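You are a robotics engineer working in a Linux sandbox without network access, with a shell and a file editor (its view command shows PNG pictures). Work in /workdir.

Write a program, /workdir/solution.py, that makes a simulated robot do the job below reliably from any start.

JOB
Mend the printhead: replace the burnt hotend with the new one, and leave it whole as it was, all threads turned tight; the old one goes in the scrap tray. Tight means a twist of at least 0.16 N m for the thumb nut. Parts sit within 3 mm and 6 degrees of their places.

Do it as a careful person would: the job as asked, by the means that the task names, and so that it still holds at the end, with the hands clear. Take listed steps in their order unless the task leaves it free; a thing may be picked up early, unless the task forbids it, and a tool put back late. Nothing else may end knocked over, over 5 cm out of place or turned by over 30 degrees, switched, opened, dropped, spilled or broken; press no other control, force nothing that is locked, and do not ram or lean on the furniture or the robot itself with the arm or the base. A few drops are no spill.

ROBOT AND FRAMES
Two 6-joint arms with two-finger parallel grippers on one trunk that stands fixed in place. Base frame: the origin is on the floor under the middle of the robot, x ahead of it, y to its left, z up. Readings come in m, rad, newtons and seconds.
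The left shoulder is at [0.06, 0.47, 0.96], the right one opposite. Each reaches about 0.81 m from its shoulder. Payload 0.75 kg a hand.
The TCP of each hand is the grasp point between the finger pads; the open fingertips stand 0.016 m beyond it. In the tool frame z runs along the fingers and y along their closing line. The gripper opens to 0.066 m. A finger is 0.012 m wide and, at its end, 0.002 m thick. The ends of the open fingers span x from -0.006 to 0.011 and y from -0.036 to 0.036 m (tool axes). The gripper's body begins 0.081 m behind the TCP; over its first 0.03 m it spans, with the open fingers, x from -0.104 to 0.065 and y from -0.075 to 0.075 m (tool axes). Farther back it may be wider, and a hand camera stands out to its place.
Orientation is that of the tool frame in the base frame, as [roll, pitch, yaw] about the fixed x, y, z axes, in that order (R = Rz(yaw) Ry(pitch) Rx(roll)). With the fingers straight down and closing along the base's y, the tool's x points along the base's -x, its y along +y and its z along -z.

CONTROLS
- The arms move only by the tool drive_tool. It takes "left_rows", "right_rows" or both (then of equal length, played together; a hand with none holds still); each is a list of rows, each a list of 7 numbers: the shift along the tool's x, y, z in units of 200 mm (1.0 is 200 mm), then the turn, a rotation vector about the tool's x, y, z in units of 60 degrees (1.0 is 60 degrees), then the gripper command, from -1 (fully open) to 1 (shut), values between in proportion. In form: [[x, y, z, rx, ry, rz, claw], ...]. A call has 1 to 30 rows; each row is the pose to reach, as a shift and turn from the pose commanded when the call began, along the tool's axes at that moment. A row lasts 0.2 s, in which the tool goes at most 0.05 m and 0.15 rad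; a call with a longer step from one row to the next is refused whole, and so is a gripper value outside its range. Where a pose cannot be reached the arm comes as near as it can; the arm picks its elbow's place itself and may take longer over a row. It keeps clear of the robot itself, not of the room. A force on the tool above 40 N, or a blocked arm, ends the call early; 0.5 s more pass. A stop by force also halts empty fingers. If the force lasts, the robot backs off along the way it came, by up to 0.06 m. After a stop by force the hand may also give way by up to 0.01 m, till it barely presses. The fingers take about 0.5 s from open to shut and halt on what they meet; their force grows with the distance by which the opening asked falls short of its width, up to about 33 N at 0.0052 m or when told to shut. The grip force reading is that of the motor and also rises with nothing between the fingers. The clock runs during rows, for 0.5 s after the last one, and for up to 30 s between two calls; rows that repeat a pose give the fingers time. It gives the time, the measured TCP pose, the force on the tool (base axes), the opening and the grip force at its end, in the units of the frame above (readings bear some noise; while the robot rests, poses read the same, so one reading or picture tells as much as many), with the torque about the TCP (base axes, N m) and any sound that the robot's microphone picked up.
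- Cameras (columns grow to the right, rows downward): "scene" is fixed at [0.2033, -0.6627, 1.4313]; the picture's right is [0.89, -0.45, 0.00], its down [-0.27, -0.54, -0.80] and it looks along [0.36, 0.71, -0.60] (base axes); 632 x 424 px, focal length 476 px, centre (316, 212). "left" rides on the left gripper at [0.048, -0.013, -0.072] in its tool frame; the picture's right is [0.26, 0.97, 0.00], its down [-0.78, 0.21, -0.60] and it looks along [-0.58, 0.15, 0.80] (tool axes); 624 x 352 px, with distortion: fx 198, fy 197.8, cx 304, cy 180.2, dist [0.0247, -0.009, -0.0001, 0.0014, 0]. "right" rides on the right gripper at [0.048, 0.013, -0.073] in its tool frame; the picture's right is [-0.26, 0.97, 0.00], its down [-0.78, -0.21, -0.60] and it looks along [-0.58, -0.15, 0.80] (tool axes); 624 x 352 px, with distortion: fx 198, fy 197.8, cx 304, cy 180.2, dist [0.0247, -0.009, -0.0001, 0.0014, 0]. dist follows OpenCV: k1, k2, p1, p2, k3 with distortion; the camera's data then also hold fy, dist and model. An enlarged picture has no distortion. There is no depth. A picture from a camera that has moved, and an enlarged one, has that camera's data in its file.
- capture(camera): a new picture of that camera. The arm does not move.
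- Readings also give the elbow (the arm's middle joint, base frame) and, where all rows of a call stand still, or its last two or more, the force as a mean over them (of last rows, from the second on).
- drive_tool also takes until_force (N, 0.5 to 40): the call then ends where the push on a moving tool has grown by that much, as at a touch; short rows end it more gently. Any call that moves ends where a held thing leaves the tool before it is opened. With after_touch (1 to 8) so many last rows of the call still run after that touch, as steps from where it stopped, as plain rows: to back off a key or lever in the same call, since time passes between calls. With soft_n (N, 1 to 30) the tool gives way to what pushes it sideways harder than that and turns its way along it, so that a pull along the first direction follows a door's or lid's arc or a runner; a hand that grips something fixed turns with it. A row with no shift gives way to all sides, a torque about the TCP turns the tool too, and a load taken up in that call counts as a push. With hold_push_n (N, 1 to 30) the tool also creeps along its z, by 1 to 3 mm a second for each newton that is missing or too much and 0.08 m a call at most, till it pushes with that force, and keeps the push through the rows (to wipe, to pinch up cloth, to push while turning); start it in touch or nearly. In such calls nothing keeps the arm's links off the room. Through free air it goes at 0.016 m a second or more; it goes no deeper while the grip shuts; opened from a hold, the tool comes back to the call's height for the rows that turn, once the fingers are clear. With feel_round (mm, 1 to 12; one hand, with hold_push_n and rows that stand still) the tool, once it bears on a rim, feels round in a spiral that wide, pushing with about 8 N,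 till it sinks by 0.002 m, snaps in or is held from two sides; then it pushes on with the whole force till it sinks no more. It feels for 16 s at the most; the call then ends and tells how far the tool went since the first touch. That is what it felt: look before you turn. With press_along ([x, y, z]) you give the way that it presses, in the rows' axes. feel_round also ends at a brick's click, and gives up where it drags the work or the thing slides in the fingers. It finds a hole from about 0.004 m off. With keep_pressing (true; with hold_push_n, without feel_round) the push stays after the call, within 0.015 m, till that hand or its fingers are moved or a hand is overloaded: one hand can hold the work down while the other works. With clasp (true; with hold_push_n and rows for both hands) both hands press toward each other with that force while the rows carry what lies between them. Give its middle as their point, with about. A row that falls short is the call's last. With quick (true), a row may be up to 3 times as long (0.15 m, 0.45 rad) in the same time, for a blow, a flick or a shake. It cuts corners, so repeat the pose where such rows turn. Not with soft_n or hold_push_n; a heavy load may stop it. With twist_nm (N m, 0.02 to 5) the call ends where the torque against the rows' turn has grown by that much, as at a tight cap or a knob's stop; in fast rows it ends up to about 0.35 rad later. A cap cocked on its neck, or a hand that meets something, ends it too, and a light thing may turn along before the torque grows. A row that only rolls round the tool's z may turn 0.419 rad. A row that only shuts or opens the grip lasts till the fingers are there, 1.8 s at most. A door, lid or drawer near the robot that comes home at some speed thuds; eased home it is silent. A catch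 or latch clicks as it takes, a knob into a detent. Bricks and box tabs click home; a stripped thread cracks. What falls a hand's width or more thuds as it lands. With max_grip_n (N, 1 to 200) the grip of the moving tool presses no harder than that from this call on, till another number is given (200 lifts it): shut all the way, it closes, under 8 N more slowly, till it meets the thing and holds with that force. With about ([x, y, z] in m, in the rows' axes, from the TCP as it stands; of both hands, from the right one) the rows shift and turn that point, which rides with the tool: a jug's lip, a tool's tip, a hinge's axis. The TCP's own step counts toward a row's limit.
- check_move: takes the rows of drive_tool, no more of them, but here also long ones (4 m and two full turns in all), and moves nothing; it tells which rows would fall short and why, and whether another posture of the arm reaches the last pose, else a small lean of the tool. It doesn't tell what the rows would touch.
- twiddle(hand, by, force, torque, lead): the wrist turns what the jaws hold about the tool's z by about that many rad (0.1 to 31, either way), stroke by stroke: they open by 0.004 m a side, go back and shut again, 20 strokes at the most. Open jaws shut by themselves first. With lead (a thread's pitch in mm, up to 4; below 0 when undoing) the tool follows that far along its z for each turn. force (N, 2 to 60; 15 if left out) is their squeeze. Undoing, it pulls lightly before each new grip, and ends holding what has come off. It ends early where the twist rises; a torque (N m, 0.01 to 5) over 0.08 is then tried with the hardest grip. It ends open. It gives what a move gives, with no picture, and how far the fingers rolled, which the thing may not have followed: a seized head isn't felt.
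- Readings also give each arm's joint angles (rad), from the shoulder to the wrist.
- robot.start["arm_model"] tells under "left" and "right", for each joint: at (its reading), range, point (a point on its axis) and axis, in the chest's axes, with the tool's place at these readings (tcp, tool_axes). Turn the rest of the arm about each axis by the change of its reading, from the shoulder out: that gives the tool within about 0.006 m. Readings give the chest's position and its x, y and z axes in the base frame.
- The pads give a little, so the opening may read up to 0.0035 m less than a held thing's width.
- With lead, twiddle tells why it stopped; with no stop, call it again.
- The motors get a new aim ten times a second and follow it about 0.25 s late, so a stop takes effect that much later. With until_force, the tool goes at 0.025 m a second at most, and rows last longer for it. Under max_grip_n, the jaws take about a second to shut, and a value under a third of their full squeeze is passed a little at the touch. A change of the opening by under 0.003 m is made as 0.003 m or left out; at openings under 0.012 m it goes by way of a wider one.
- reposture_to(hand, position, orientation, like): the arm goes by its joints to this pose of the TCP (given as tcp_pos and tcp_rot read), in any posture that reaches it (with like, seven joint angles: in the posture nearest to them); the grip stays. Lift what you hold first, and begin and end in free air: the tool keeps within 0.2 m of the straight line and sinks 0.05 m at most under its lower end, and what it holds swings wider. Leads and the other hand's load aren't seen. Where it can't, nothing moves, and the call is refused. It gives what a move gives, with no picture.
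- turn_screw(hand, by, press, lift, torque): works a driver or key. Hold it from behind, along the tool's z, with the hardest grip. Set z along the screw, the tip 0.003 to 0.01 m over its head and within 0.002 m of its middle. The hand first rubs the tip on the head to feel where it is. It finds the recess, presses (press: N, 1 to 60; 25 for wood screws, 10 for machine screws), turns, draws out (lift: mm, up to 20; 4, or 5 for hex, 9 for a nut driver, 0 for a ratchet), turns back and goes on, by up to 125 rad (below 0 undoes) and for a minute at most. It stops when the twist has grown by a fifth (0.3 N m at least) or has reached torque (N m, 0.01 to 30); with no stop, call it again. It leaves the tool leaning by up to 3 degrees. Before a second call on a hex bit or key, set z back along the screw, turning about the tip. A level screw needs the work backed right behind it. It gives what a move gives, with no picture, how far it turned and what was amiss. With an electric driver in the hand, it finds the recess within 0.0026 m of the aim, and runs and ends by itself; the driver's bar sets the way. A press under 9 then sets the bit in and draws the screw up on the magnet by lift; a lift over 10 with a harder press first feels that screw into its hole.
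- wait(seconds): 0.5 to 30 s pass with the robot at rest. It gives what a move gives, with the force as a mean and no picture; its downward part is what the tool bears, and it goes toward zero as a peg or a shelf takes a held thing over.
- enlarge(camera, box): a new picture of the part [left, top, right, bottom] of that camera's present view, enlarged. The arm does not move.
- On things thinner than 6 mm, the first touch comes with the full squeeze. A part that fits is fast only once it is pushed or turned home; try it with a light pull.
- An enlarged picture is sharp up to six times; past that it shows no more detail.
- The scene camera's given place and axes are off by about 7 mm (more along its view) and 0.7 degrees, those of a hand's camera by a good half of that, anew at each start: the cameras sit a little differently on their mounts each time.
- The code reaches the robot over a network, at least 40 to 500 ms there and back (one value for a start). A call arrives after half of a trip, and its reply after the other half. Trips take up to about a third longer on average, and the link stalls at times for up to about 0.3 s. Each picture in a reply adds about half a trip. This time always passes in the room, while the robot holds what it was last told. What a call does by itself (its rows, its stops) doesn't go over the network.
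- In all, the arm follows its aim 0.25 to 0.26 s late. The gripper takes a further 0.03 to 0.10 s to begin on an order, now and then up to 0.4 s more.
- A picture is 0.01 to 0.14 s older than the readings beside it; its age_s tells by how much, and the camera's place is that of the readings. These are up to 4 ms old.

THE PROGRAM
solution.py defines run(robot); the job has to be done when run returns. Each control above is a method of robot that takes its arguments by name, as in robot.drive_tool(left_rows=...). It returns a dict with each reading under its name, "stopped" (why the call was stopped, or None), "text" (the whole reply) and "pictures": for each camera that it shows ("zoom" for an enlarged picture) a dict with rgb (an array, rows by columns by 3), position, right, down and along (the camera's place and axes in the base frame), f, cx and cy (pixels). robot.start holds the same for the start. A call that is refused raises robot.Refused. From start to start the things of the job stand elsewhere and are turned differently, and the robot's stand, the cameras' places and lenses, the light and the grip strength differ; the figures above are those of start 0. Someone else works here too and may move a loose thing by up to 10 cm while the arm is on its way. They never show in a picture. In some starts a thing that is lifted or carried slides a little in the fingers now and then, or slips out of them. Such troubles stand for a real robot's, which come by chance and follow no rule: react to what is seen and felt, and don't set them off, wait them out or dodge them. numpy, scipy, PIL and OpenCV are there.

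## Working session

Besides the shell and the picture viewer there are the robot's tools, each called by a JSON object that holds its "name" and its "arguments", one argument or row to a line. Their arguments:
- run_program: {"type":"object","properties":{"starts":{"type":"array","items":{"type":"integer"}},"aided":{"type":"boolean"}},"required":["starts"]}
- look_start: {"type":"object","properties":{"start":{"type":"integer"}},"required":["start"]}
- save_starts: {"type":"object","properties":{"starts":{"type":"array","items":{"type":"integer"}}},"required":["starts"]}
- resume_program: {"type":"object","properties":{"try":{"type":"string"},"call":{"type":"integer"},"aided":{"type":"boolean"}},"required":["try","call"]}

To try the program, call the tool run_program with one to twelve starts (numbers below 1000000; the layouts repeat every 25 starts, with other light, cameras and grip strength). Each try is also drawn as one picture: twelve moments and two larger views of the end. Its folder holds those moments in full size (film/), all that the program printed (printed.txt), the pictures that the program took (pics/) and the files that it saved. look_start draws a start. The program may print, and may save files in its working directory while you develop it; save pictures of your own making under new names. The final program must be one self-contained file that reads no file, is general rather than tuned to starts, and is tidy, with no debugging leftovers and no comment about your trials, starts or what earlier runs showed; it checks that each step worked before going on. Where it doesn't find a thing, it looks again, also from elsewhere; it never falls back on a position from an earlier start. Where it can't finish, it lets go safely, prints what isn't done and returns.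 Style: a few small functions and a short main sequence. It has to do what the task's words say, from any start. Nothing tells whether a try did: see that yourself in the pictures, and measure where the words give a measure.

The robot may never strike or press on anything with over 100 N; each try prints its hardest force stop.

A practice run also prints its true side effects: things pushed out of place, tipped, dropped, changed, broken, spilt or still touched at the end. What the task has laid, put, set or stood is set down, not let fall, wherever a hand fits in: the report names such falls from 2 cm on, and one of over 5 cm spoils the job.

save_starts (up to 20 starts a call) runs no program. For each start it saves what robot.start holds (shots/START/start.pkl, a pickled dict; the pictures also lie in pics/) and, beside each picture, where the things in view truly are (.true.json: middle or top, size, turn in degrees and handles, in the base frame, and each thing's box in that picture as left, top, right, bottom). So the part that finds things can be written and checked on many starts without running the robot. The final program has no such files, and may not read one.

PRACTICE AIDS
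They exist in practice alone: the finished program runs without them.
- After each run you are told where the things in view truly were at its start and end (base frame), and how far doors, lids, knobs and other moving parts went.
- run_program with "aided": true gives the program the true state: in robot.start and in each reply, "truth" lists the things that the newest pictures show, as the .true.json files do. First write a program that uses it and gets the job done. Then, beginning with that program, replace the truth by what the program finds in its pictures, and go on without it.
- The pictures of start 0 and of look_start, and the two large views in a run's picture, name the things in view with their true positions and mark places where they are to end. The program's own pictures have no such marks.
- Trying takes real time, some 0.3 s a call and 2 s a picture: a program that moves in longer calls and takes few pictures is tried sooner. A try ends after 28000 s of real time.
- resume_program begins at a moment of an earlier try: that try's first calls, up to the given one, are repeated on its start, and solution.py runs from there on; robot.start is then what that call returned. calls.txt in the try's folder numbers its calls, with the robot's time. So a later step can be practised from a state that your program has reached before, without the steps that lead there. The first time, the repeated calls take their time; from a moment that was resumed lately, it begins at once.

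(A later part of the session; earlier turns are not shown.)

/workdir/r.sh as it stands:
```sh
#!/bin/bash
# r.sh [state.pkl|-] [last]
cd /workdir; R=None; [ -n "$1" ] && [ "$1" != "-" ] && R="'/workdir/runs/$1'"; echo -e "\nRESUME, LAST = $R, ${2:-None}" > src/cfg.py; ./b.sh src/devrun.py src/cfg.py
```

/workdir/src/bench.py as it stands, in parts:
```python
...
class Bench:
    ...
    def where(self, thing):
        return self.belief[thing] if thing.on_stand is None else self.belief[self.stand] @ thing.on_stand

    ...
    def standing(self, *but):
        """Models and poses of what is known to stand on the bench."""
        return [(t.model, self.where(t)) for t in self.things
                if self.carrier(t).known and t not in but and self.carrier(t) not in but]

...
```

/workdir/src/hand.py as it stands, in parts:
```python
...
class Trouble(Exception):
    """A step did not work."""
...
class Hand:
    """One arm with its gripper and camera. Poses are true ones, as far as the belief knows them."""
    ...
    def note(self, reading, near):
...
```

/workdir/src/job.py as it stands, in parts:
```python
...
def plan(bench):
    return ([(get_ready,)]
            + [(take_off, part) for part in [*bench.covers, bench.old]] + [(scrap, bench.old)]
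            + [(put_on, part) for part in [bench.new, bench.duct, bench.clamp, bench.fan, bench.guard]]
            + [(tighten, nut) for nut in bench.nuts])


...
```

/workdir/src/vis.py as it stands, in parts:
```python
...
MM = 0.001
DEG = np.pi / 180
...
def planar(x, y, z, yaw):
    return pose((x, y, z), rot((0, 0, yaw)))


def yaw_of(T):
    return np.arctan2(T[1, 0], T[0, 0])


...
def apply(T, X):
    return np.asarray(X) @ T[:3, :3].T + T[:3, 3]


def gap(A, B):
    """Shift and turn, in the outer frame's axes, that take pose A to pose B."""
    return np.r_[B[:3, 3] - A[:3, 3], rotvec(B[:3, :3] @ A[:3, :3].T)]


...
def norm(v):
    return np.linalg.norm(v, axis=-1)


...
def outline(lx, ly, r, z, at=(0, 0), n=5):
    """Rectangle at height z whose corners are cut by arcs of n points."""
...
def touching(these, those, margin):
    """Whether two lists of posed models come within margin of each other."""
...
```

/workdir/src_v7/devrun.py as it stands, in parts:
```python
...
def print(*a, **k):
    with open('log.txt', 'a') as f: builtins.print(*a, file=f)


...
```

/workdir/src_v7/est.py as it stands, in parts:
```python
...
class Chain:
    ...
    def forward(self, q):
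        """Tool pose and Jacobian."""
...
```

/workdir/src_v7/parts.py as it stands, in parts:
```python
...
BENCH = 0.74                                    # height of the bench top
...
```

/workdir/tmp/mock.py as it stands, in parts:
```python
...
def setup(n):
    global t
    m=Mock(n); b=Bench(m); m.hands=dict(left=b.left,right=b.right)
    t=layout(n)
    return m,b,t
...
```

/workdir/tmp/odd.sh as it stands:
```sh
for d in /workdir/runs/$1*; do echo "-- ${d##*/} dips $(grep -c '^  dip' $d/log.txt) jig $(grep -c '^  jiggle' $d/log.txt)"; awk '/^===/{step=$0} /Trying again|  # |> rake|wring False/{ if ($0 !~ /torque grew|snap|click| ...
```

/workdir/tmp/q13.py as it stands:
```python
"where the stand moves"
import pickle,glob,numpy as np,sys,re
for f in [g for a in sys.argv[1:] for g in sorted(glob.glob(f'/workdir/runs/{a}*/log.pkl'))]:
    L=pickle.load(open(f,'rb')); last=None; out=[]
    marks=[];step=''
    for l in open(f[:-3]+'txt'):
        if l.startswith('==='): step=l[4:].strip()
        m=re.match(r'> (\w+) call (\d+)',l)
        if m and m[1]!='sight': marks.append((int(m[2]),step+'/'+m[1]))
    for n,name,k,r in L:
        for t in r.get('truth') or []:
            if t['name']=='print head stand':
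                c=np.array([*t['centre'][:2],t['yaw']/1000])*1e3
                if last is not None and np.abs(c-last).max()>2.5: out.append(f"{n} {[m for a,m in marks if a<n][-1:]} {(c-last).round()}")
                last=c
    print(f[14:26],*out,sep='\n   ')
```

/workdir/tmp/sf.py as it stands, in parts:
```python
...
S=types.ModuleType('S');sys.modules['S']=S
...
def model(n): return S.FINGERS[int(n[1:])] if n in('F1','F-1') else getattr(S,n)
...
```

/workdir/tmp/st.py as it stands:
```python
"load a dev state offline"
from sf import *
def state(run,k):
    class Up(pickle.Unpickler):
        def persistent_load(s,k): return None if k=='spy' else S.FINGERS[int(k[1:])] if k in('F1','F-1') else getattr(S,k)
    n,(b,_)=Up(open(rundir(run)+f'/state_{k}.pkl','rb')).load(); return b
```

```bash
cd /workdir/tmp && ls *.py | tr '\n' ' '; cat > fuzz.py <<'E'
from mock import *
import mock
worst=[0,None]
_send=Hand.send
KNOB=np.array([(-104,y,z) for y in(-15,15) for z in(-81,-170)]+[(x,y,-90) for x in(-30,30) for y in(-75,75)]+[(65,y,-90) for y in(-30,30)])*MM
def send(s,aims,**k):
    for q in aims:
        y=apply(s.chain.forward(q)[0],KNOB)[:,1].max()
        if y>worst[0]: worst[:]=y,sys._getframe(3).f_code.co_name+'/'+sys._getframe(4).f_code.co_name
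    _send(s,aims,**k)
Hand.send=send
raked=[]
def rk(b,h,th,away=None):
    raked.append(th.name); raise Trouble('rake '+th.name)
S.rake=rk
seed=int(sys.argv[1]); rng=np.random.default_rng(seed)
for n in map(int,sys.argv[2:]):
    m,b,t=setup(n); mock.note=[]; worst[:]=0,None
    g=t['print head board'];b.mat.rim=(apply(planar(*g['centre'],g['yaw']*DEG),outline(540,300,1,0,n=2)*MM)[:,:2]/MM).astype(np.float32)
    out=[]
    try:
        for step,*a in plan(b):
            if step in(put_on,tighten) and a[0] is not b.new and b.where(a[0])[1,3]>0.44:
                th=a[0];T=b.where(th)
                for k in range(200):
                    d=rng.normal(size=2)*0.5+(0,1); d*=rng.uniform(.06,.1)/norm(d); p=T[:2,3]+d
                    A=planar(*p,BENCH,yaw_of(T)+rng.uniform(-.5,.5))
                    if p[0]>0.4 and apply(A,th.model.corners)[:,1].max()<0.625 and not touching([(th.model,A)],b.standing(th),5*MM):
                        b.note(th,A,1,1); out.append((th.name,*(p*100).round().astype(int).tolist())); break
            step(b,*a)
        print(n,out,'ok',round(worst[0],3),worst[1],m.calls,flush=True)
    except Trouble as e: print(n,out,'TROUBLE',e,step.__name__,[x.name for x in a],round(worst[0],3),worst[1],flush=True)
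E
export OMP_NUM_THREADS=1 OPENBLAS_NUM_THREADS=1; timeout 550 python3 fuzz.py 1 0 1 3 8 11 12 15 > f1.txt 2>&1 & timeout 550 python3 fuzz.py 2 16 18 19 22 23 24 9 > f2.txt 2>&1; wait; cat f1.txt f2.txt
```

```text
an1.py b1.py b2.py b3.py b4.py b5.py ba.py c1.py c2.py cal.py e.py e1.py e2.py e3.py e4.py ent.py f1.py flip.py g.py k1.py k2.py kin.py kp.py kp2.py lg.py m1.py mock.py mont.py ms.py nutfit.py off.py ov.py pk.py q1.py q10.py q11.py q12.py q13.py q14.py q2.py q3.py q4.py q5.py q6.py q7.py q8.py q9.py r1.py rec.py sf.py spec.py ss.py st.py sub.py tb.py touch.py v.py vt.py w4.py wall.py wall2.py wall3.py x13.py x13b.py 0 [('clamp plate', 57, 55), ('thumb nut', 46, 58), ('thumb nut', 51, 57)] ok 0.624 travel/set_down 245
1 [('clamp plate', 55, 53), ('fan guard', 49, 53)] ok 0.623 travel/set_down 239
3 [('clamp plate', 57, 53), ('fan', 46, 55)] ok 0.623 travel/reach_round 238
8 [('clamp plate', 51, 54), ('fan guard', 44, 52)] ok 0.625 travel/reach_round 239
11 [('air duct', 57, 56), ('fan guard', 51, 59), ('thumb nut', 46, 51)] ok 0.626 travel/set_down 238
12 [('clamp plate', 60, 54), ('thumb nut', 43, 58), ('thumb nut', 50, 56)] ok 0.625 travel/set_down 247
15 [('fan guard', 61, 51), ('thumb nut', 56, 56), ('thumb nut', 44, 58)] ok 0.622 travel/set_down 238
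16 [('air duct', 60, 59), ('fan guard', 54, 57), ('thumb nut', 45, 58)] ok 0.623 travel/set_down 246
18 [('clamp plate', 58, 55), ('fan guard', 52, 56)] ok 0.623 travel/reach_round 238
19 [('air duct', 64, 59), ('fan guard', 49, 56), ('thumb nut', 49, 52)] ok 0.62 travel/set_down 247
22 [('clamp plate', 57, 59), ('fan', 46, 56)] ok 0.626 travel/set_down 238
23 [('thumb nut', 46, 56)] ok 0.626 travel/set_down 230
24 [('fan guard', 55, 54), ('thumb nut', 46, 52)] ok 0.623 travel/set_down 238
9 [('clamp plate', 49, 56)] ok 0.609 travel/face 224
```

```bash
cd /workdir && ./r.sh -
```

```text
(no output)
```

{"name": "run_program", "arguments": {
  "starts": [34,27,48,37,38,39,40,41,50,52,58,61],
  "aided": true
}}

```text
start 34: the program ran to its end; ended at 1141 s after 511 calls; force stops 0; side effects: none; picture: runs/041_start34/film.png
truly, at the start (base frame, m): print head stand middle [0.507, 0.298, 0.782], turned -127.0 degrees; new hotend middle [0.664, 0.068, 0.76], turned 91.0 degrees; clamp plate middle [0.513, 0.306, 0.788], turned -127.0 degrees; heat sink fan middle [0.513, 0.306, 0.799], turned -127.0 degrees; fan guard middle [0.513, 0.306, 0.811], turned -127.0 degrees; air duct middle [0.537, 0.337, 0.776], turned -127.0 degrees; thumb nut middle [0.517, 0.278, 0.821], turned -127.0 degrees; thumb nut middle [0.509, 0.334, 0.821], turned -127.0 degrees; scrap tray top [0.661, -0.314, 0.752], turned -90.0 degrees; print head board middle [0.592, -0.118, 0.744], turned -90.0 degrees
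truly, at the end (base frame, m): print head stand middle [0.508, 0.3, 0.782], turned -127.0 degrees; clamp plate middle [0.515, 0.308, 0.788], turned -128.0 degrees; heat sink fan middle [0.515, 0.308, 0.799], turned -128.0 degrees; fan guard middle [0.515, 0.308, 0.811], turned -127.0 degrees; air duct middle [0.538, 0.339, 0.776], turned -128.0 degrees; thumb nut middle [0.518, 0.28, 0.821], turned 157.0 degrees; thumb nut middle [0.511, 0.336, 0.821], turned -158.0 degrees; burnt hotend middle [0.66, -0.315, 0.764], turned -94.0 degrees; scrap tray top [0.661, -0.314, 0.752], turned -90.0 degrees; scrap tray middle [0.661, -0.314, 0.763], turned -90.0 degrees; print head board middle [0.592, -0.118, 0.744], turned -90.0 degrees; print head leaflet middle [0.862, -0.15, 0.873], turned -90.0 degrees
DONE 511 1140.5

start 27: the program ran to its end; ended at 1210 s after 640 calls; force stops 0; side effects: none; picture: runs/041_start27/film.png
truly, at the start (base frame, m): print head stand middle [0.516, 0.411, 0.782], turned -83.0 degrees; new hotend middle [0.657, 0.052, 0.76], turned 91.0 degrees; clamp plate middle [0.515, 0.421, 0.788], turned -83.0 degrees; heat sink fan middle [0.515, 0.421, 0.799], turned -83.0 degrees; fan guard middle [0.515, 0.421, 0.811], turned -83.0 degrees; air duct middle [0.51, 0.459, 0.776], turned -83.0 degrees; thumb nut middle [0.537, 0.403, 0.821], turned -83.0 degrees; thumb nut middle [0.492, 0.438, 0.821], turned -83.0 degrees; scrap tray top [0.65, -0.33, 0.752], turned -91.0 degrees; print head board middle [0.584, -0.134, 0.744], turned -91.0 degrees
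truly, at the end (base frame, m): print head stand middle [0.559, 0.359, 0.782], turned -85.0 degrees; clamp plate middle [0.558, 0.369, 0.788], turned -85.0 degrees; heat sink fan middle [0.558, 0.369, 0.799], turned -85.0 degrees; fan guard middle [0.558, 0.369, 0.811], turned -85.0 degrees; air duct middle [0.554, 0.407, 0.776], turned -84.0 degrees; thumb nut middle [0.58, 0.35, 0.821], turned -136.0 degrees; thumb nut middle [0.536, 0.387, 0.821], turned -81.0 degrees; burnt hotend middle [0.648, -0.329, 0.764], turned -175.0 degrees; scrap tray top [0.65, -0.33, 0.752], turned -91.0 degrees; scrap tray middle [0.65, -0.33, 0.763], turned -91.0 degrees; print head board middle [0.584, -0.134, 0.744], turned -91.0 degrees; print head leaflet middle [0.862, -0.15, 0.873], turned -90.0 degrees
DONE 640 1209.7

start 48: the program ran to its end; ended at 1050 s after 524 calls; force stops 0; side effects: none; picture: runs/041_start48/film.png
truly, at the start (base frame, m): print head stand middle [0.575, 0.448, 0.782], turned -119.0 degrees; new hotend middle [0.643, 0.069, 0.76], turned 93.0 degrees; clamp plate middle [0.579, 0.456, 0.788], turned -119.0 degrees; heat sink fan middle [0.579, 0.456, 0.799], turned -119.0 degrees; fan guard middle [0.579, 0.456, 0.811], turned -119.0 degrees; air duct middle [0.598, 0.49, 0.776], turned -119.0 degrees; thumb nut middle [0.587, 0.429, 0.821], turned -119.0 degrees; thumb nut middle [0.572, 0.484, 0.821], turned -119.0 degrees; scrap tray top [0.647, -0.313, 0.752], turned -89.0 degrees; print head board middle [0.575, -0.119, 0.744], turned -89.0 degrees
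truly, at the end (base frame, m): print head stand middle [0.573, 0.449, 0.782], turned -117.0 degrees; clamp plate middle [0.578, 0.458, 0.788], turned -117.0 degrees; heat sink fan middle [0.578, 0.458, 0.799], turned -117.0 degrees; fan guard middle [0.578, 0.458, 0.811], turned -117.0 degrees; air duct middle [0.595, 0.493, 0.776], turned -117.0 degrees; thumb nut middle [0.587, 0.431, 0.821], turned -146.0 degrees; thumb nut middle [0.569, 0.485, 0.821], turned -154.0 degrees; burnt hotend middle [0.639, -0.312, 0.764], turned 179.0 degrees; scrap tray top [0.647, -0.313, 0.752], turned -89.0 degrees; scrap tray middle [0.647, -0.313, 0.763], turned -89.0 degrees; print head board middle [0.575, -0.119, 0.744], turned -89.0 degrees; print head leaflet middle [0.844, -0.137, 0.873], turned -91.0 degrees
DONE 524 1049.7

start 37: the program ran to its end; ended at 1113 s after 497 calls; force stops 0; side effects: none; picture: runs/041_start37/film.png
truly, at the start (base frame, m): print head stand middle [0.467, 0.356, 0.782], turned -106.0 degrees; new hotend middle [0.647, 0.059, 0.76], turned 91.0 degrees; clamp plate middle [0.47, 0.366, 0.788], turned -106.0 degrees; heat sink fan middle [0.47, 0.366, 0.799], turned -106.0 degrees; fan guard middle [0.47, 0.366, 0.811], turned -106.0 degrees; air duct middle [0.481, 0.403, 0.776], turned -106.0 degrees; thumb nut middle [0.484, 0.341, 0.821], turned -106.0 degrees; thumb nut middle [0.456, 0.39, 0.821], turned -106.0 degrees; scrap tray top [0.644, -0.323, 0.752], turned -90.0 degrees; print head board middle [0.576, -0.127, 0.744], turned -90.0 degrees
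truly, at the end (base frame, m): print head stand middle [0.465, 0.365, 0.782], turned -105.0 degrees; new hotend middle [0.469, 0.381, 0.772], turned 41.0 degrees; clamp plate middle [0.468, 0.374, 0.788], turned -105.0 degrees; heat sink fan middle [0.467, 0.374, 0.799], turned -105.0 degrees; fan guard middle [0.468, 0.374, 0.811], turned -105.0 degrees; air duct middle [0.478, 0.412, 0.776], turned -105.0 degrees; thumb nut middle [0.482, 0.35, 0.821], turned -109.0 degrees; thumb nut middle [0.453, 0.399, 0.821], turned -124.0 degrees; burnt hotend middle [0.637, -0.324, 0.764], turned -157.0 degrees; scrap tray top [0.644, -0.323, 0.752], turned -90.0 degrees; scrap tray middle [0.644, -0.323, 0.763], turned -90.0 degrees; print head board middle [0.576, -0.127, 0.744], turned -90.0 degrees; print head leaflet middle [0.847, -0.162, 0.873], turned -90.0 degrees
DONE 497 1112.7

start 38: the program ran to its end; ended at 1109 s after 598 calls; force stops 0; side effects: none; picture: runs/041_start38/film.png
truly, at the start (base frame, m): print head stand middle [0.503, 0.291, 0.782], turned -90.0 degrees; new hotend middle [0.653, 0.046, 0.76], turned 91.0 degrees; clamp plate middle [0.503, 0.301, 0.788], turned -90.0 degrees; heat sink fan middle [0.503, 0.301, 0.799], turned -90.0 degrees; fan guard middle [0.503, 0.301, 0.811], turned -90.0 degrees; air duct middle [0.503, 0.34, 0.776], turned -90.0 degrees; thumb nut middle [0.523, 0.281, 0.821], turned -90.0 degrees; thumb nut middle [0.483, 0.321, 0.821], turned -90.0 degrees; scrap tray top [0.646, -0.336, 0.752], turned -91.0 degrees; print head board middle [0.58, -0.14, 0.744], turned -91.0 degrees
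truly, at the end (base frame, m): print head stand middle [0.503, 0.295, 0.782], turned -90.0 degrees; clamp plate middle [0.504, 0.306, 0.788], turned -90.0 degrees; heat sink fan middle [0.503, 0.305, 0.799], turned -90.0 degrees; fan guard middle [0.504, 0.305, 0.811], turned -90.0 degrees; air duct middle [0.503, 0.344, 0.776], turned -91.0 degrees; thumb nut middle [0.523, 0.285, 0.821], turned -66.0 degrees; thumb nut middle [0.483, 0.326, 0.821], turned -73.0 degrees; burnt hotend middle [0.639, -0.336, 0.764], turned 92.0 degrees; scrap tray top [0.646, -0.336, 0.752], turned -91.0 degrees; scrap tray middle [0.646, -0.336, 0.763], turned -91.0 degrees; print head board middle [0.58, -0.14, 0.744], turned -91.0 degrees; print head leaflet middle [0.862, -0.15, 0.873], turned -90.0 degrees
DONE 598 1109.1

start 39: the program ran to its end; ended at 1245 s after 544 calls; force stops 0; side effects: none; picture: runs/041_start39/film.png
truly, at the start (base frame, m): print head stand middle [0.496, 0.305, 0.782], turned -70.0 degrees; new hotend middle [0.658, 0.061, 0.76], turned 93.0 degrees; clamp plate middle [0.492, 0.315, 0.788], turned -70.0 degrees; heat sink fan middle [0.492, 0.315, 0.799], turned -70.0 degrees; fan guard middle [0.492, 0.315, 0.811], turned -70.0 degrees; air duct middle [0.479, 0.351, 0.776], turned -70.0 degrees; thumb nut middle [0.518, 0.303, 0.821], turned -70.0 degrees; thumb nut middle [0.467, 0.327, 0.821], turned -70.0 degrees; burnt hotend middle [0.49, 0.321, 0.772], turned -162.0 degrees; scrap tray top [0.668, -0.321, 0.752], turned -89.0 degrees; print head board middle [0.593, -0.128, 0.744], turned -89.0 degrees
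truly, at the end (base frame, m): print head stand middle [0.496, 0.31, 0.782], turned -71.0 degrees; new hotend middle [0.49, 0.325, 0.772], turned -172.0 degrees; clamp plate middle [0.493, 0.319, 0.788], turned -71.0 degrees; heat sink fan middle [0.493, 0.319, 0.799], turned -71.0 degrees; fan guard middle [0.493, 0.319, 0.811], turned -71.0 degrees; air duct middle [0.48, 0.356, 0.776], turned -71.0 degrees; thumb nut middle [0.518, 0.307, 0.821], turned -28.0 degrees; thumb nut middle [0.467, 0.331, 0.821], turned -37.0 degrees; burnt hotend middle [0.668, -0.319, 0.764], turned -51.0 degrees; scrap tray top [0.668, -0.321, 0.752], turned -89.0 degrees; scrap tray middle [0.668, -0.321, 0.763], turned -89.0 degrees; print head board middle [0.593, -0.128, 0.744], turned -89.0 degrees; print head leaflet middle [0.862, -0.15, 0.873], turned -90.0 degrees
DONE 544 1244.6

start 40: the program ran to its end; ended at 931 s after 476 calls; force stops 0; side effects: none; picture: runs/041_start40/film.png
truly, at the start (base frame, m): print head stand middle [0.483, 0.403, 0.782], turned -55.0 degrees; new hotend middle [0.648, 0.037, 0.76], turned 92.0 degrees; clamp plate middle [0.478, 0.411, 0.788], turned -55.0 degrees; heat sink fan middle [0.478, 0.411, 0.799], turned -55.0 degrees; fan guard middle [0.478, 0.411, 0.811], turned -55.0 degrees; air duct middle [0.455, 0.443, 0.776], turned -55.0 degrees; thumb nut middle [0.505, 0.406, 0.821], turned -55.0 degrees; thumb nut middle [0.45, 0.416, 0.821], turned -55.0 degrees; burnt hotend middle [0.474, 0.417, 0.772], turned 150.0 degrees; scrap tray top [0.648, -0.345, 0.752], turned -90.0 degrees; print head board middle [0.578, -0.15, 0.744], turned -90.0 degrees
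truly, at the end (base frame, m): print head stand middle [0.483, 0.407, 0.782], turned -58.0 degrees; new hotend middle [0.474, 0.421, 0.772], turned 81.0 degrees; clamp plate middle [0.478, 0.415, 0.788], turned -57.0 degrees; heat sink fan middle [0.478, 0.415, 0.799], turned -58.0 degrees; fan guard middle [0.478, 0.415, 0.811], turned -58.0 degrees; air duct middle [0.457, 0.448, 0.776], turned -58.0 degrees; thumb nut middle [0.505, 0.409, 0.821], turned -32.0 degrees; thumb nut middle [0.45, 0.421, 0.821], turned -23.0 degrees; burnt hotend middle [0.646, -0.342, 0.764], turned 111.0 degrees; scrap tray top [0.648, -0.345, 0.752], turned -90.0 degrees; scrap tray middle [0.648, -0.345, 0.763], turned -90.0 degrees; print head board middle [0.578, -0.15, 0.744], turned -90.0 degrees; print head leaflet middle [0.856, -0.124, 0.873], turned -89.0 degrees
DONE 476 931.4

start 41: the program ran to its end; ended at 1418 s after 666 calls; force stops 0; side effects: none; picture: runs/041_start41/film.png
truly, at the start (base frame, m): print head stand middle [0.529, 0.385, 0.782], turned -90.0 degrees; new hotend middle [0.664, 0.05, 0.76], turned 92.0 degrees; clamp plate middle [0.529, 0.395, 0.788], turned -90.0 degrees; heat sink fan middle [0.529, 0.395, 0.799], turned -90.0 degrees; fan guard middle [0.529, 0.395, 0.811], turned -90.0 degrees; air duct middle [0.53, 0.434, 0.776], turned -90.0 degrees; thumb nut middle [0.549, 0.375, 0.821], turned -90.0 degrees; thumb nut middle [0.509, 0.415, 0.821], turned -90.0 degrees; scrap tray top [0.666, -0.332, 0.752], turned -90.0 degrees; print head board middle [0.595, -0.137, 0.744], turned -90.0 degrees
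truly, at the end (base frame, m): print head stand middle [0.529, 0.385, 0.782], turned -90.0 degrees; new hotend middle [0.529, 0.402, 0.772], turned 93.0 degrees; clamp plate middle [0.597, 0.254, 0.744], turned -90.0 degrees; heat sink fan middle [0.64, 0.399, 0.747], turned -90.0 degrees; fan guard middle [0.505, 0.25, 0.744], turned -90.0 degrees; air duct middle [0.715, 0.592, 0.749], turned 98.0 degrees; thumb nut middle [0.442, 0.29, 0.746], turned -69.0 degrees; thumb nut middle [0.428, 0.409, 0.746], turned -80.0 degrees; burnt hotend middle [0.663, -0.332, 0.764], turned -135.0 degrees; scrap tray top [0.666, -0.332, 0.752], turned -90.0 degrees; scrap tray middle [0.666, -0.332, 0.763], turned -90.0 degrees; print head board middle [0.595, -0.137, 0.744], turned -90.0 degrees; print head leaflet middle [0.862, -0.15, 0.873], turned -90.0 degrees
CRASH 666 Trouble('the air duct is nowhere to be seen')

start 50: the program ran to its end; ended at 488 s after 268 calls; force stops 0; side effects: none; picture: runs/041_start50/film.png
truly, at the start (base frame, m): print head stand middle [0.478, 0.362, 0.782], turned -95.0 degrees; new hotend middle [0.658, 0.059, 0.76], turned 93.0 degrees; clamp plate middle [0.479, 0.372, 0.788], turned -95.0 degrees; heat sink fan middle [0.479, 0.372, 0.799], turned -95.0 degrees; fan guard middle [0.479, 0.372, 0.811], turned -95.0 degrees; air duct middle [0.483, 0.411, 0.776], turned -95.0 degrees; thumb nut middle [0.498, 0.351, 0.821], turned -95.0 degrees; thumb nut middle [0.461, 0.394, 0.821], turned -95.0 degrees; scrap tray top [0.665, -0.323, 0.752], turned -89.0 degrees; print head board middle [0.591, -0.129, 0.744], turned -89.0 degrees
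truly, at the end (base frame, m): print head stand middle [0.478, 0.363, 0.782], turned -95.0 degrees; new hotend middle [0.658, 0.059, 0.76], turned 93.0 degrees; clamp plate middle [0.479, 0.373, 0.788], turned -95.0 degrees; heat sink fan middle [0.479, 0.373, 0.799], turned -95.0 degrees; fan guard middle [0.479, 0.373, 0.811], turned -95.0 degrees; air duct middle [0.482, 0.412, 0.776], turned -95.0 degrees; thumb nut middle [0.483, 0.379, 0.821], turned -24.0 degrees; thumb nut middle [0.461, 0.394, 0.821], turned -95.0 degrees; scrap tray top [0.665, -0.323, 0.752], turned -89.0 degrees; scrap tray middle [0.665, -0.323, 0.763], turned -89.0 degrees; print head board middle [0.591, -0.129, 0.744], turned -89.0 degrees; print head leaflet middle [0.862, -0.15, 0.873], turned -90.0 degrees
CRASH 268 Trouble('the thumb nut is nowhere to be seen')

start 52: the program ran to its end; ended at 1131 s after 557 calls; force stops 0; side effects: none; picture: runs/041_start52/film.png
truly, at the start (base frame, m): print head stand middle [0.516, 0.411, 0.782], turned -83.0 degrees; new hotend middle [0.657, 0.052, 0.76], turned 91.0 degrees; clamp plate middle [0.515, 0.421, 0.788], turned -83.0 degrees; heat sink fan middle [0.515, 0.421, 0.799], turned -83.0 degrees; fan guard middle [0.515, 0.421, 0.811], turned -83.0 degrees; air duct middle [0.51, 0.459, 0.776], turned -83.0 degrees; thumb nut middle [0.537, 0.403, 0.821], turned -83.0 degrees; thumb nut middle [0.492, 0.438, 0.821], turned -83.0 degrees; scrap tray top [0.65, -0.33, 0.752], turned -91.0 degrees; print head board middle [0.584, -0.134, 0.744], turned -91.0 degrees
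truly, at the end (base frame, m): print head stand middle [0.513, 0.415, 0.782], turned -82.0 degrees; new hotend middle [0.511, 0.432, 0.772], turned 106.0 degrees; clamp plate middle [0.512, 0.426, 0.788], turned -82.0 degrees; heat sink fan middle [0.512, 0.425, 0.799], turned -82.0 degrees; fan guard middle [0.512, 0.425, 0.811], turned -83.0 degrees; air duct middle [0.507, 0.464, 0.776], turned -82.0 degrees; thumb nut middle [0.534, 0.408, 0.821], turned -95.0 degrees; thumb nut middle [0.489, 0.443, 0.821], turned -91.0 degrees; burnt hotend middle [0.645, -0.329, 0.764], turned 174.0 degrees; scrap tray top [0.65, -0.33, 0.752], turned -91.0 degrees; scrap tray middle [0.65, -0.33, 0.763], turned -91.0 degrees; print head board middle [0.584, -0.134, 0.744], turned -91.0 degrees; print head leaflet middle [0.862, -0.15, 0.873], turned -90.0 degrees
DONE 557 1130.8

start 58: the program ran to its end; ended at 1132 s after 541 calls; force stops 0; side effects: none; picture: runs/041_start58/film.png
truly, at the start (base frame, m): print head stand middle [0.579, 0.365, 0.782], turned -66.0 degrees; new hotend middle [0.644, 0.031, 0.76], turned 94.0 degrees; clamp plate middle [0.575, 0.374, 0.788], turned -66.0 degrees; heat sink fan middle [0.575, 0.374, 0.799], turned -66.0 degrees; fan guard middle [0.575, 0.374, 0.811], turned -66.0 degrees; air duct middle [0.559, 0.41, 0.776], turned -66.0 degrees; thumb nut middle [0.601, 0.364, 0.821], turned -66.0 degrees; thumb nut middle [0.548, 0.384, 0.821], turned -66.0 degrees; scrap tray top [0.656, -0.351, 0.752], turned -88.0 degrees; print head board middle [0.58, -0.158, 0.744], turned -88.0 degrees
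truly, at the end (base frame, m): print head stand middle [0.581, 0.366, 0.782], turned -67.0 degrees; clamp plate middle [0.577, 0.375, 0.788], turned -67.0 degrees; heat sink fan middle [0.577, 0.376, 0.799], turned -67.0 degrees; fan guard middle [0.577, 0.376, 0.811], turned -67.0 degrees; air duct middle [0.562, 0.412, 0.776], turned -67.0 degrees; thumb nut middle [0.603, 0.365, 0.821], turned 123.0 degrees; thumb nut middle [0.551, 0.386, 0.821], turned -48.0 degrees; burnt hotend middle [0.653, -0.349, 0.764], turned 163.0 degrees; scrap tray top [0.656, -0.351, 0.752], turned -88.0 degrees; scrap tray middle [0.656, -0.351, 0.763], turned -88.0 degrees; print head board middle [0.58, -0.158, 0.744], turned -88.0 degrees; print head leaflet middle [0.862, -0.15, 0.873], turned -90.0 degrees
DONE 541 1131.9

start 61: the program ran to its end; ended at 1091 s after 498 calls; force stops 0; side effects: none; picture: runs/041_start61/film.png
truly, at the start (base frame, m): print head stand middle [0.517, 0.355, 0.782], turned -66.0 degrees; new hotend middle [0.651, 0.047, 0.76], turned 92.0 degrees; clamp plate middle [0.513, 0.364, 0.788], turned -66.0 degrees; heat sink fan middle [0.513, 0.364, 0.799], turned -66.0 degrees; fan guard middle [0.513, 0.364, 0.811], turned -66.0 degrees; air duct middle [0.497, 0.4, 0.776], turned -66.0 degrees; thumb nut middle [0.539, 0.354, 0.821], turned -66.0 degrees; thumb nut middle [0.487, 0.374, 0.821], turned -66.0 degrees; burnt hotend middle [0.51, 0.371, 0.772], turned 136.0 degrees; scrap tray top [0.654, -0.335, 0.752], turned -89.0 degrees; print head board middle [0.583, -0.141, 0.744], turned -89.0 degrees
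truly, at the end (base frame, m): print head stand middle [0.513, 0.357, 0.782], turned -65.0 degrees; new hotend middle [0.506, 0.372, 0.772], turned 82.0 degrees; clamp plate middle [0.509, 0.366, 0.788], turned -65.0 degrees; heat sink fan middle [0.509, 0.366, 0.799], turned -66.0 degrees; fan guard middle [0.509, 0.366, 0.811], turned -65.0 degrees; air duct middle [0.493, 0.402, 0.776], turned -66.0 degrees; thumb nut middle [0.535, 0.356, 0.821], turned -39.0 degrees; thumb nut middle [0.482, 0.376, 0.821], turned -44.0 degrees; burnt hotend middle [0.654, -0.337, 0.764], turned -69.0 degrees; scrap tray top [0.654, -0.335, 0.752], turned -89.0 degrees; scrap tray middle [0.654, -0.335, 0.763], turned -89.0 degrees; print head board middle [0.583, -0.141, 0.744], turned -89.0 degrees; print head leaflet middle [0.854, -0.14, 0.873], turned -89.0 degrees
DONE 498 1091.0
```

```bash
cd /workdir; bash tmp/odd.sh 041 | cut -c1-170; cd tmp; python3 q13.py 041_start27 | cut -c1-200; cd ..; sed -n '/=== 1 /,$p' runs/041_start50/log.txt | cut -c1-180 | head -40
```

```text
-- 041_start27 dips 8 jig 2
   === 15 tighten thumb nut |   # 529 ['stopped in row 15 (left hand): the held thing left the tool; the commanded pose is now the measured 
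   === 15 tighten thumb nut |     wring False [0.02, 0.05, 0.06, 0.06, 0.06, 0.04, 0.08, 0.02, -0.05, 0.07, 0.07, -0.01, 0.01]
   === 15 tighten thumb nut | Trying again: the fingers lost the thumb nut.
   === 15 tighten thumb nut | Trying again: the stand is not where it was.
   === 15 tighten thumb nut |     wring False [0.04, 0.12, 0.13, 0.14, 0.16, 0.1, 0.16, 0.25, 0.26, 0.25, 0.14, 0.22, 0.25]
-- 041_start34 dips 7 jig 2
-- 041_start37 dips 7 jig 1
   === 15 tighten thumb nut | Trying again: the fingers lost the thumb nut.
   === 15 tighten thumb nut |   # 473 ['stopped in row 7 (left hand): the held thing left the tool; the commanded pose is now the measured o
-- 041_start38 dips 8 jig 2
   === 5 take_off clamp plate |   # 156 ['stopped in row 8 (left hand): the held thing left the tool; the commanded pose is now the measured o
   === 8 scrap burnt hotend |   # 215 ['stopped in row 6 (right hand): the held thing left the tool; the commanded pose is now the measured 
-- 041_start39 dips 7 jig 2
-- 041_start40 dips 7 jig 2
-- 041_start41 dips 1 jig 0
   === 10 put_on air duct | Trying again: the air duct is not where it was.
   === 10 put_on air duct | > rake call 284 t=560.6 left air duct
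   === 10 put_on air duct | > rake call 301 t=609.3 left air duct
   === 10 put_on air duct | > rake call 321 t=662.8 left air duct
   === 10 put_on air duct | > rake call 337 t=709.4 left air duct
   === 10 put_on air duct | > rake call 348 t=747.0 left air duct
   === 10 put_on air duct | > rake call 365 t=794.7 left air duct
   === 10 put_on air duct | > rake call 389 t=852.3 left air duct
   === 10 put_on air duct | > rake call 412 t=911.0 left air duct
   === 10 put_on air duct | Trying again: the left hand cannot get hold of the air duct.
   === 10 put_on air duct | > rake call 440 t=978.2 left air duct
   === 10 put_on air duct | > rake call 451 t=1013.9 left air duct
   === 10 put_on air duct | > rake call 462 t=1051.4 left air duct
   === 10 put_on air duct | > rake call 477 t=1093.7 left air duct
   === 10 put_on air duct | > rake call 501 t=1150.5 left air duct
   === 10 put_on air duct | Trying again: the air duct is nowhere to be seen.
   === 10 put_on air duct | Trying again: the air duct is nowhere to be seen.
   === 10 put_on air duct | Trying again: the air duct is nowhere to be seen.
-- 041_start48 dips 7 jig 2
-- 041_start50 dips 0 jig 0
   === 1 take_off thumb nut |   # 54 ['stopped in row 7 (left hand): the held thing left the tool; the commanded pose is now the measured on
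   === 1 take_off thumb nut | Trying again: the thumb nut is nowhere to be seen.
   === 1 take_off thumb nut | Trying again: the thumb nut is nowhere to be seen.
   === 1 take_off thumb nut | Trying again: the thumb nut is nowhere to be seen.
   === 1 take_off thumb nut | Trying again: the thumb nut is nowhere to be seen.
-- 041_start52 dips 7 jig 3
   === 14 tighten thumb nut | Trying again: the thumb nut is not where it was.
   === 15 tighten thumb nut |     wring False [0.02, 0.05, 0.09, 0.11, 0.22, 0.15, 0.23, 0.19, 0.3, 0.12, 0.27, 0.27, 0.23]
-- 041_start58 dips 8 jig 1
   === 14 tighten thumb nut |     wring False [-0.06, 0.13, 0.11, 0.17, 0.18, 0.2, 0.26, 0.27, 0.25, 0.18, 0.23, 0.18, 0.26]
-- 041_start61 dips 7 jig 1
041_start27/
   529 ['15 tighten thumb nut/do_up'] [-4.  0.  4.]
   530 ['15 tighten thumb nut/wring'] [ 22. -20.  -2.]
   538 ['15 tighten thumb nut/wring'] [ 0. -5.  1.]
   539 ['15 tighten thumb nut/wring'] [ 1. -4.  1.]
   542 ['15 tighten thumb nut/wring'] [ 10. -24.   1.]
   545 ['15 tighten thumb nut/wring'] [ 1. -7.  1.]
   562 ['15 tighten thumb nut/wring'] [ 16.   5. -10.]
=== 1 take_off thumb nut
> pick_up call 26 t=57.7 left thumb nut
  match 28 stand 0.95 [-1.28  0.93 -0.32] [ 0.    0.03 -0.12] f=307
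  match 30 stand 0.96 [ 0.08  0.06 -0.16] [-0.06 -0.04 -0.  ] f=290
> undo call 31 t=75.7 left thumb nut
  match 52 stand 0.92 [-1.02 -0.34 -0.32] [-0.12  0.16 -0.13] f=333
  load 53 thumb nut 1.00 [-0.26  0.01 -0.2 ] [0.01 0.15 0.01] open 0.0221
> set_down call 53 t=143.5 left
  # 54 ['stopped in row 7 (left hand): the held thing left the tool; the commanded pose is now the measured one']
> recover call 54 t=147.2 left
> recover call 56 t=150.7 right
Trying again: stopped in row 7 (left hand): the held thing left the tool; the commanded pose is now the measured one.
  match 60 stand 0.97 [1.39 0.56 0.56] [ 0.02 -0.08  0.16] f=447
  inspect 60 thumb nut 0.33 None
  survey 62 thumb nut []
  survey 64 thumb nut []
  survey 66 thumb nut []
  survey 68 thumb nut []
  survey 70 thumb nut []
  survey 72 thumb nut []
  survey 74 thumb nut []
  survey 76 thumb nut []
  survey 78 thumb nut []
  survey 80 thumb nut []
  survey 82 thumb nut []
  survey 84 thumb nut []
  survey 86 thumb nut []
  survey 88 thumb nut []
  survey 90 thumb nut []
  survey 92 thumb nut []
  survey 94 thumb nut []
  survey 96 thumb nut []
> recover call 96 t=216.4 left
> recover call 98 t=219.1 right
Trying again: the thumb nut is nowhere to be seen.
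  match 102 stand 0.98 [0.4  0.24 0.5 ] [-0.01  0.    0.09] f=447
  inspect 102 thumb nut 0.39 None
  survey 104 thumb nut []
  survey 106 thumb nut []
  survey 108 thumb nut []
```

```bash
cd /workdir && sed -n '/=== 6 /,/=== 7/p' runs/041_start41/log.txt | cut -c1-180 | head -30; sed -n '/=== 10 /,$p' runs/041_start41/log.txt | cut -c1-180 | head -50
```

```text
=== 6 take_off air duct
> pick_up call 148 t=313.5 left air duct
  match 150 stand 0.93 [-0.58  0.22 -0.49] [-0.02  0.14 -0.11] f=391
  match 152 stand 0.94 [-0.25 -0.62 -0.47] [-0.04  0.02 -0.06] f=329
  # 157 ['heard: pop']
  match 158 stand 0.94 [-0.72 -0.14 -0.27] [0.03 0.12 0.21] f=334
  load 159 air duct 0.99 [-0.    0.17 -0.34] [-0.35 -0.01  0.17] open 0.0513
> set_down call 159 t=328.4 left
  load 161 air duct 0.99 [ 0.01  0.02 -0.06] [-0.06 -0.   -0.01] open 0.0513
  match 165 air duct 0.99 [ 0.18  0.97 -0.01] [-0.02 -0.04  1.06] f=780
    air duct at [637.72 497.54 755.5 ] -86.7 | true ([0.636, 0.464, 0.755], -89.0, 0)
== checkpoint 7 call 165 time 339.2 cpu 28 04:23:07
=== 7 take_off burnt hotend
=== 10 put_on air duct
> pick_up call 266 t=529.5 left air duct
  match 268 air duct 0.00 [0. 0. 0.] [0. 0. 0.] f=795
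  match 268 air duct 0.01 [0.58 7.3  1.9 ] [ 0.03 -0.23  1.81] f=795
  match 268 air duct 0.02 [-0.36 11.63  0.58] [ 0.01 -0.07  0.6 ] f=795
> recover call 268 t=532.8 left
> recover call 271 t=538.8 right
Trying again: the air duct is not where it was.
  survey 275 air duct [array([640., 578., 762.])]
  recognise 276 air duct [640. 578. 762.] False False [([0.648, 0.543, 0.749], 90)]
  survey 278 air duct [array([641., 573., 762.])]
  recognise 279 air duct [641. 573. 762.] False False [([0.648, 0.543, 0.749], 90)]
  survey 281 air duct []
  survey 283 air duct [array([637., 578., 762.])]
  match 284 air duct 0.97 [-1.84 -0.52  2.75] [-0.48  0.29 -0.05] f=898
  recognise 284 air duct [637. 578. 762.] True 90 [([0.648, 0.543, 0.749], 90)]
> rake call 284 t=560.6 left air duct
  match 286 air duct 0.81 [-1.28  0.02 -1.39] [0.44 0.03 0.14] f=690
  survey 292 air duct [array([661., 598., 762.])]
  recognise 293 air duct [661. 598. 762.] False False [([0.672, 0.561, 0.749], 90)]
  survey 295 air duct [array([657., 592., 762.])]
  recognise 296 air duct [657. 592. 762.] False False [([0.672, 0.561, 0.749], 90)]
  survey 298 air duct []
  survey 300 air duct [array([658., 597., 762.])]
  match 301 air duct 0.97 [-1.64 -0.43  1.88] [1.09 0.67 0.1 ] f=889
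  recognise 301 air duct [658. 597. 762.] True 90 [([0.672, 0.561, 0.749], 90)]
> rake call 301 t=609.3 left air duct
  match 303 air duct 0.83 [-1.46  0.26 -1.13] [0.08 0.13 0.03] f=617
  survey 312 air duct [array([674., 614., 762.])]
  recognise 313 air duct [674. 614. 762.] False False [([0.685, 0.577, 0.749], 90)]
  survey 315 air duct [array([667., 606., 762.])]
  recognise 316 air duct [667. 606. 762.] False False [([0.685, 0.577, 0.749], 90)]
  survey 318 air duct []
  survey 320 air duct [array([670., 612., 762.])]
  match 321 air duct 0.96 [ 0.14  0.05 -0.15] [-0.12 -0.19 -0.02] f=889
  recognise 321 air duct [670. 612. 762.] True 89 [([0.685, 0.577, 0.749], 90)]
> rake call 321 t=662.8 left air duct
  match 323 air duct 0.76 [-1.92 -0.04  0.19] [-0.24  0.11 -0.01] f=693
  survey 328 air duct [array([685., 620., 762.])]
  recognise 329 air duct [685. 620. 762.] False False [([0.698, 0.583, 0.749], 90)]
  survey 331 air duct [array([674., 611., 762.])]
  recognise 332 air duct [674. 611. 762.] False False [([0.698, 0.583, 0.749], 90)]
  survey 334 air duct []
  survey 336 air duct [array([680., 618., 762.])]
  match 337 air duct 0.95 [ 0.22  0.08 -0.24] [-0.11 -0.2  -0.02] f=902
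  recognise 337 air duct [680. 618. 762.] True 89 [([0.698, 0.583, 0.749], 90)]
> rake call 337 t=709.4 left air duct
  match 339 air duct 0.84 [-1.99 -0.3   0.65] [-0.43 -0.01 -0.13] f=765
  survey 344 air duct [array([655., 612., 762.])]
  recognise 345 air duct [655. 612. 762.] False False [([0.668, 0.576, 0.749], 90)]
```

```bash
cd /workdir && sed -n '1,/=== 3 /p' runs/041_start41/log.txt | cut -c1-180; grep "| true" runs/041_start41/log.txt | cut -c1-150; cd tmp; python3 - <<'E'
from st import *
for k in (1,2,5,7,10):
    b=state('041_start41',k); h=b.left
    print(k,b.belief[h.offset]*1e3,np.sqrt(np.diag(b.belief.cov)[b.belief.slot[h.offset]])*1e3, S.gap(h.given_mount,b.belief[h.mount])*[1e3,1e3,1e3,57,57,57])
E
```

```text
=== 0 get_ready
  survey 4 scrap tray [array([ 677., -343.,  766.])]
  match 5 scrap tray 1.00 [ 0.14 -0.22 11.6 ] [-1.27 -1.08  0.02] f=576
  recognise 5 scrap tray [ 677. -343.  766.] True 0 [(None, None), ([0.666, -0.332, 0.763], 0)]
  match 7 scrap tray 0.99 [ 2.06  1.51 -2.43] [0.24 0.14 0.01] f=402
  match 9 scrap tray 1.00 [ 2.51 -8.51 -2.66] [ 0.08 -0.21 -1.04] f=459
  survey 14 stand [array([513., 322., 796.]), array([540., 325., 796.])]
  match 15 stand 0.97 [ 0.02  0.1  -0.83] [-6.29  1.46 -0.1 ] f=306
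  recognise 15 stand [540. 325. 796.] True 0 [([0.529, 0.385, 0.782], 0)]
  match 17 stand 0.95 [ 1.2  -1.53  2.55] [-0.04  0.12 -0.05] f=397
  match 19 stand 0.99 [-1.93 -0.46  0.64] [-0.58  1.04  0.06] f=418
  survey 22 new hotend [array([590., 367., 756.]), array([ 412., -144.,  756.]), array([693.,  76., 764.]), array([ 737., -243.,  764.]), array([478., 106., 764.]), array([709., 17
  recognise 23 new hotend [478. 106. 764.] False False [([0.664, 0.05, 0.76], 90)]
  match 24 new hotend 0.89 [ 0.55 -0.21  4.33] [-0.23 -0.34 -0.01] f=902
  recognise 24 new hotend [684.  85. 764.] True 0 [([0.664, 0.05, 0.76], 90)]
== checkpoint 1 call 24 time 51.7 cpu 18 04:17:02
=== 1 take_off thumb nut
> pick_up call 24 t=51.7 left thumb nut
  match 26 stand 0.97 [-0.61  0.06 -1.22] [-0.    0.28 -0.18] f=292
  match 28 stand 0.97 [-0.52 -0.26 -0.1 ] [-0.03  0.05 -0.03] f=278
> undo call 32 t=73.0 left thumb nut
  match 54 stand 0.93 [-1.14  0.54 -0.36] [-0.02  0.27 -0.24] f=317
  load 55 thumb nut 1.00 [ 0.15  0.06 -0.13] [ 0.04  0.11 -0.  ] open 0.022
> set_down call 55 t=139.8 left
  load 57 thumb nut 1.00 [-0.02  0.04  0.23] [ 0.04  0.27 -0.  ] open 0.022
  match 61 thumb nut 0.99 [0.35 0.18 0.05] [-0.   -0.01 -0.05] f=892
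    thumb nut at [452.82 312.72 746.5 ] -87.7 | true ([0.442, 0.29, 0.746], -69.0, 0)
== checkpoint 2 call 61 time 150.3 cpu 20 04:19:01
=== 2 take_off thumb nut
> pick_up call 61 t=150.3 left thumb nut
  match 63 stand 0.96 [ 0.19  0.28 -0.34] [-0.01  0.16  0.07] f=394
  match 65 stand 0.92 [-0.28 -0.55 -0.04] [ 0.    0.06 -0.02] f=362
> undo call 69 t=162.4 left thumb nut
  match 89 stand 0.95 [-0.6   0.82 -0.04] [0.06 0.03 0.03] f=413
  load 90 thumb nut 1.00 [-0.06  0.03  0.23] [ 0.03  0.1  -0.  ] open 0.0222
> set_down call 90 t=225.8 left
  load 92 thumb nut 0.99 [-0.08  0.03  0.18] [ 0.02  0.14 -0.  ] open 0.0222
  match 96 thumb nut 1.00 [ 0.36 -0.05 -0.6 ] [ 0.01  0.07 -0.07] f=892
    thumb nut at [433.88 432.36 746.49] -88.2 | true ([0.428, 0.409, 0.746], -80.0, 0)
== checkpoint 3 call 96 time 236.2 cpu 21 04:21:30
=== 3 take_off fan guard
    thumb nut at [452.82 312.72 746.5 ] -87.7 | true ([0.442, 0.29, 0.746], -69.0, 0)
    thumb nut at [433.88 432.36 746.49] -88.2 | true ([0.428, 0.409, 0.746], -80.0, 0)
    fan guard at [516.95 276.93 744.01] -87.7 | true ([0.505, 0.25, 0.744], -90.0, 0)
    fan at [644.38 433.31 747.5 ] -87.2 | true ([0.64, 0.399, 0.747], -90.0, 0)
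    clamp plate at [607.88 285.71 744.  ] -87.3 | true ([0.597, 0.254, 0.744], -90.0, 0)
    air duct at [637.72 497.54 755.5 ] -86.7 | true ([0.636, 0.464, 0.755], -89.0, 0)
    burnt hotend at [516.48  81.41 759.57] -126.8 | true ([0.499, 0.061, 0.76], 37.0, 90)
    burnt hotend at [ 658.48 -320.93  763.88] 131.6 | true ([0.663, -0.332, 0.764], -133.0, 90)
    new hotend at [535.76 423.96 771.79] -88.1 | true ([0.529, 0.402, 0.772], 93.0, 90)
1 [ -12.87    5.21   -2.73 -119.35   -5.67  -51.66] [ 8.96  9.76 15.99  2.95  6.64 22.83] [-2.21  1.93  3.16  0.53 -0.07  0.1 ]
2 [ -12.27    5.75   -5.93 -120.77   -6.24  -32.45] [ 4.24  4.91  7.69  2.63  5.26 17.96] [-2.23  2.05  3.09  0.58 -0.04  0.13]
5 [ -12.42    3.55   -3.01 -120.79   -8.01  -41.4 ] [ 2.63  3.41  5.63  2.54  3.91 11.92] [-2.21  2.11  3.08  0.61 -0.05  0.15]
7 [ -11.81    3.52   -3.14 -121.1    -8.81  -43.67] [2.38 3.48 5.95 2.52 4.06 9.86] [-2.2   2.11  3.08  0.61 -0.06  0.15]
10 [ -11.17    6.01   -4.74 -121.23   -9.38  -49.84] [2.65 3.1  4.95 2.65 3.38 4.09] [-2.21  2.08  3.12  0.58 -0.06  0.15]
```

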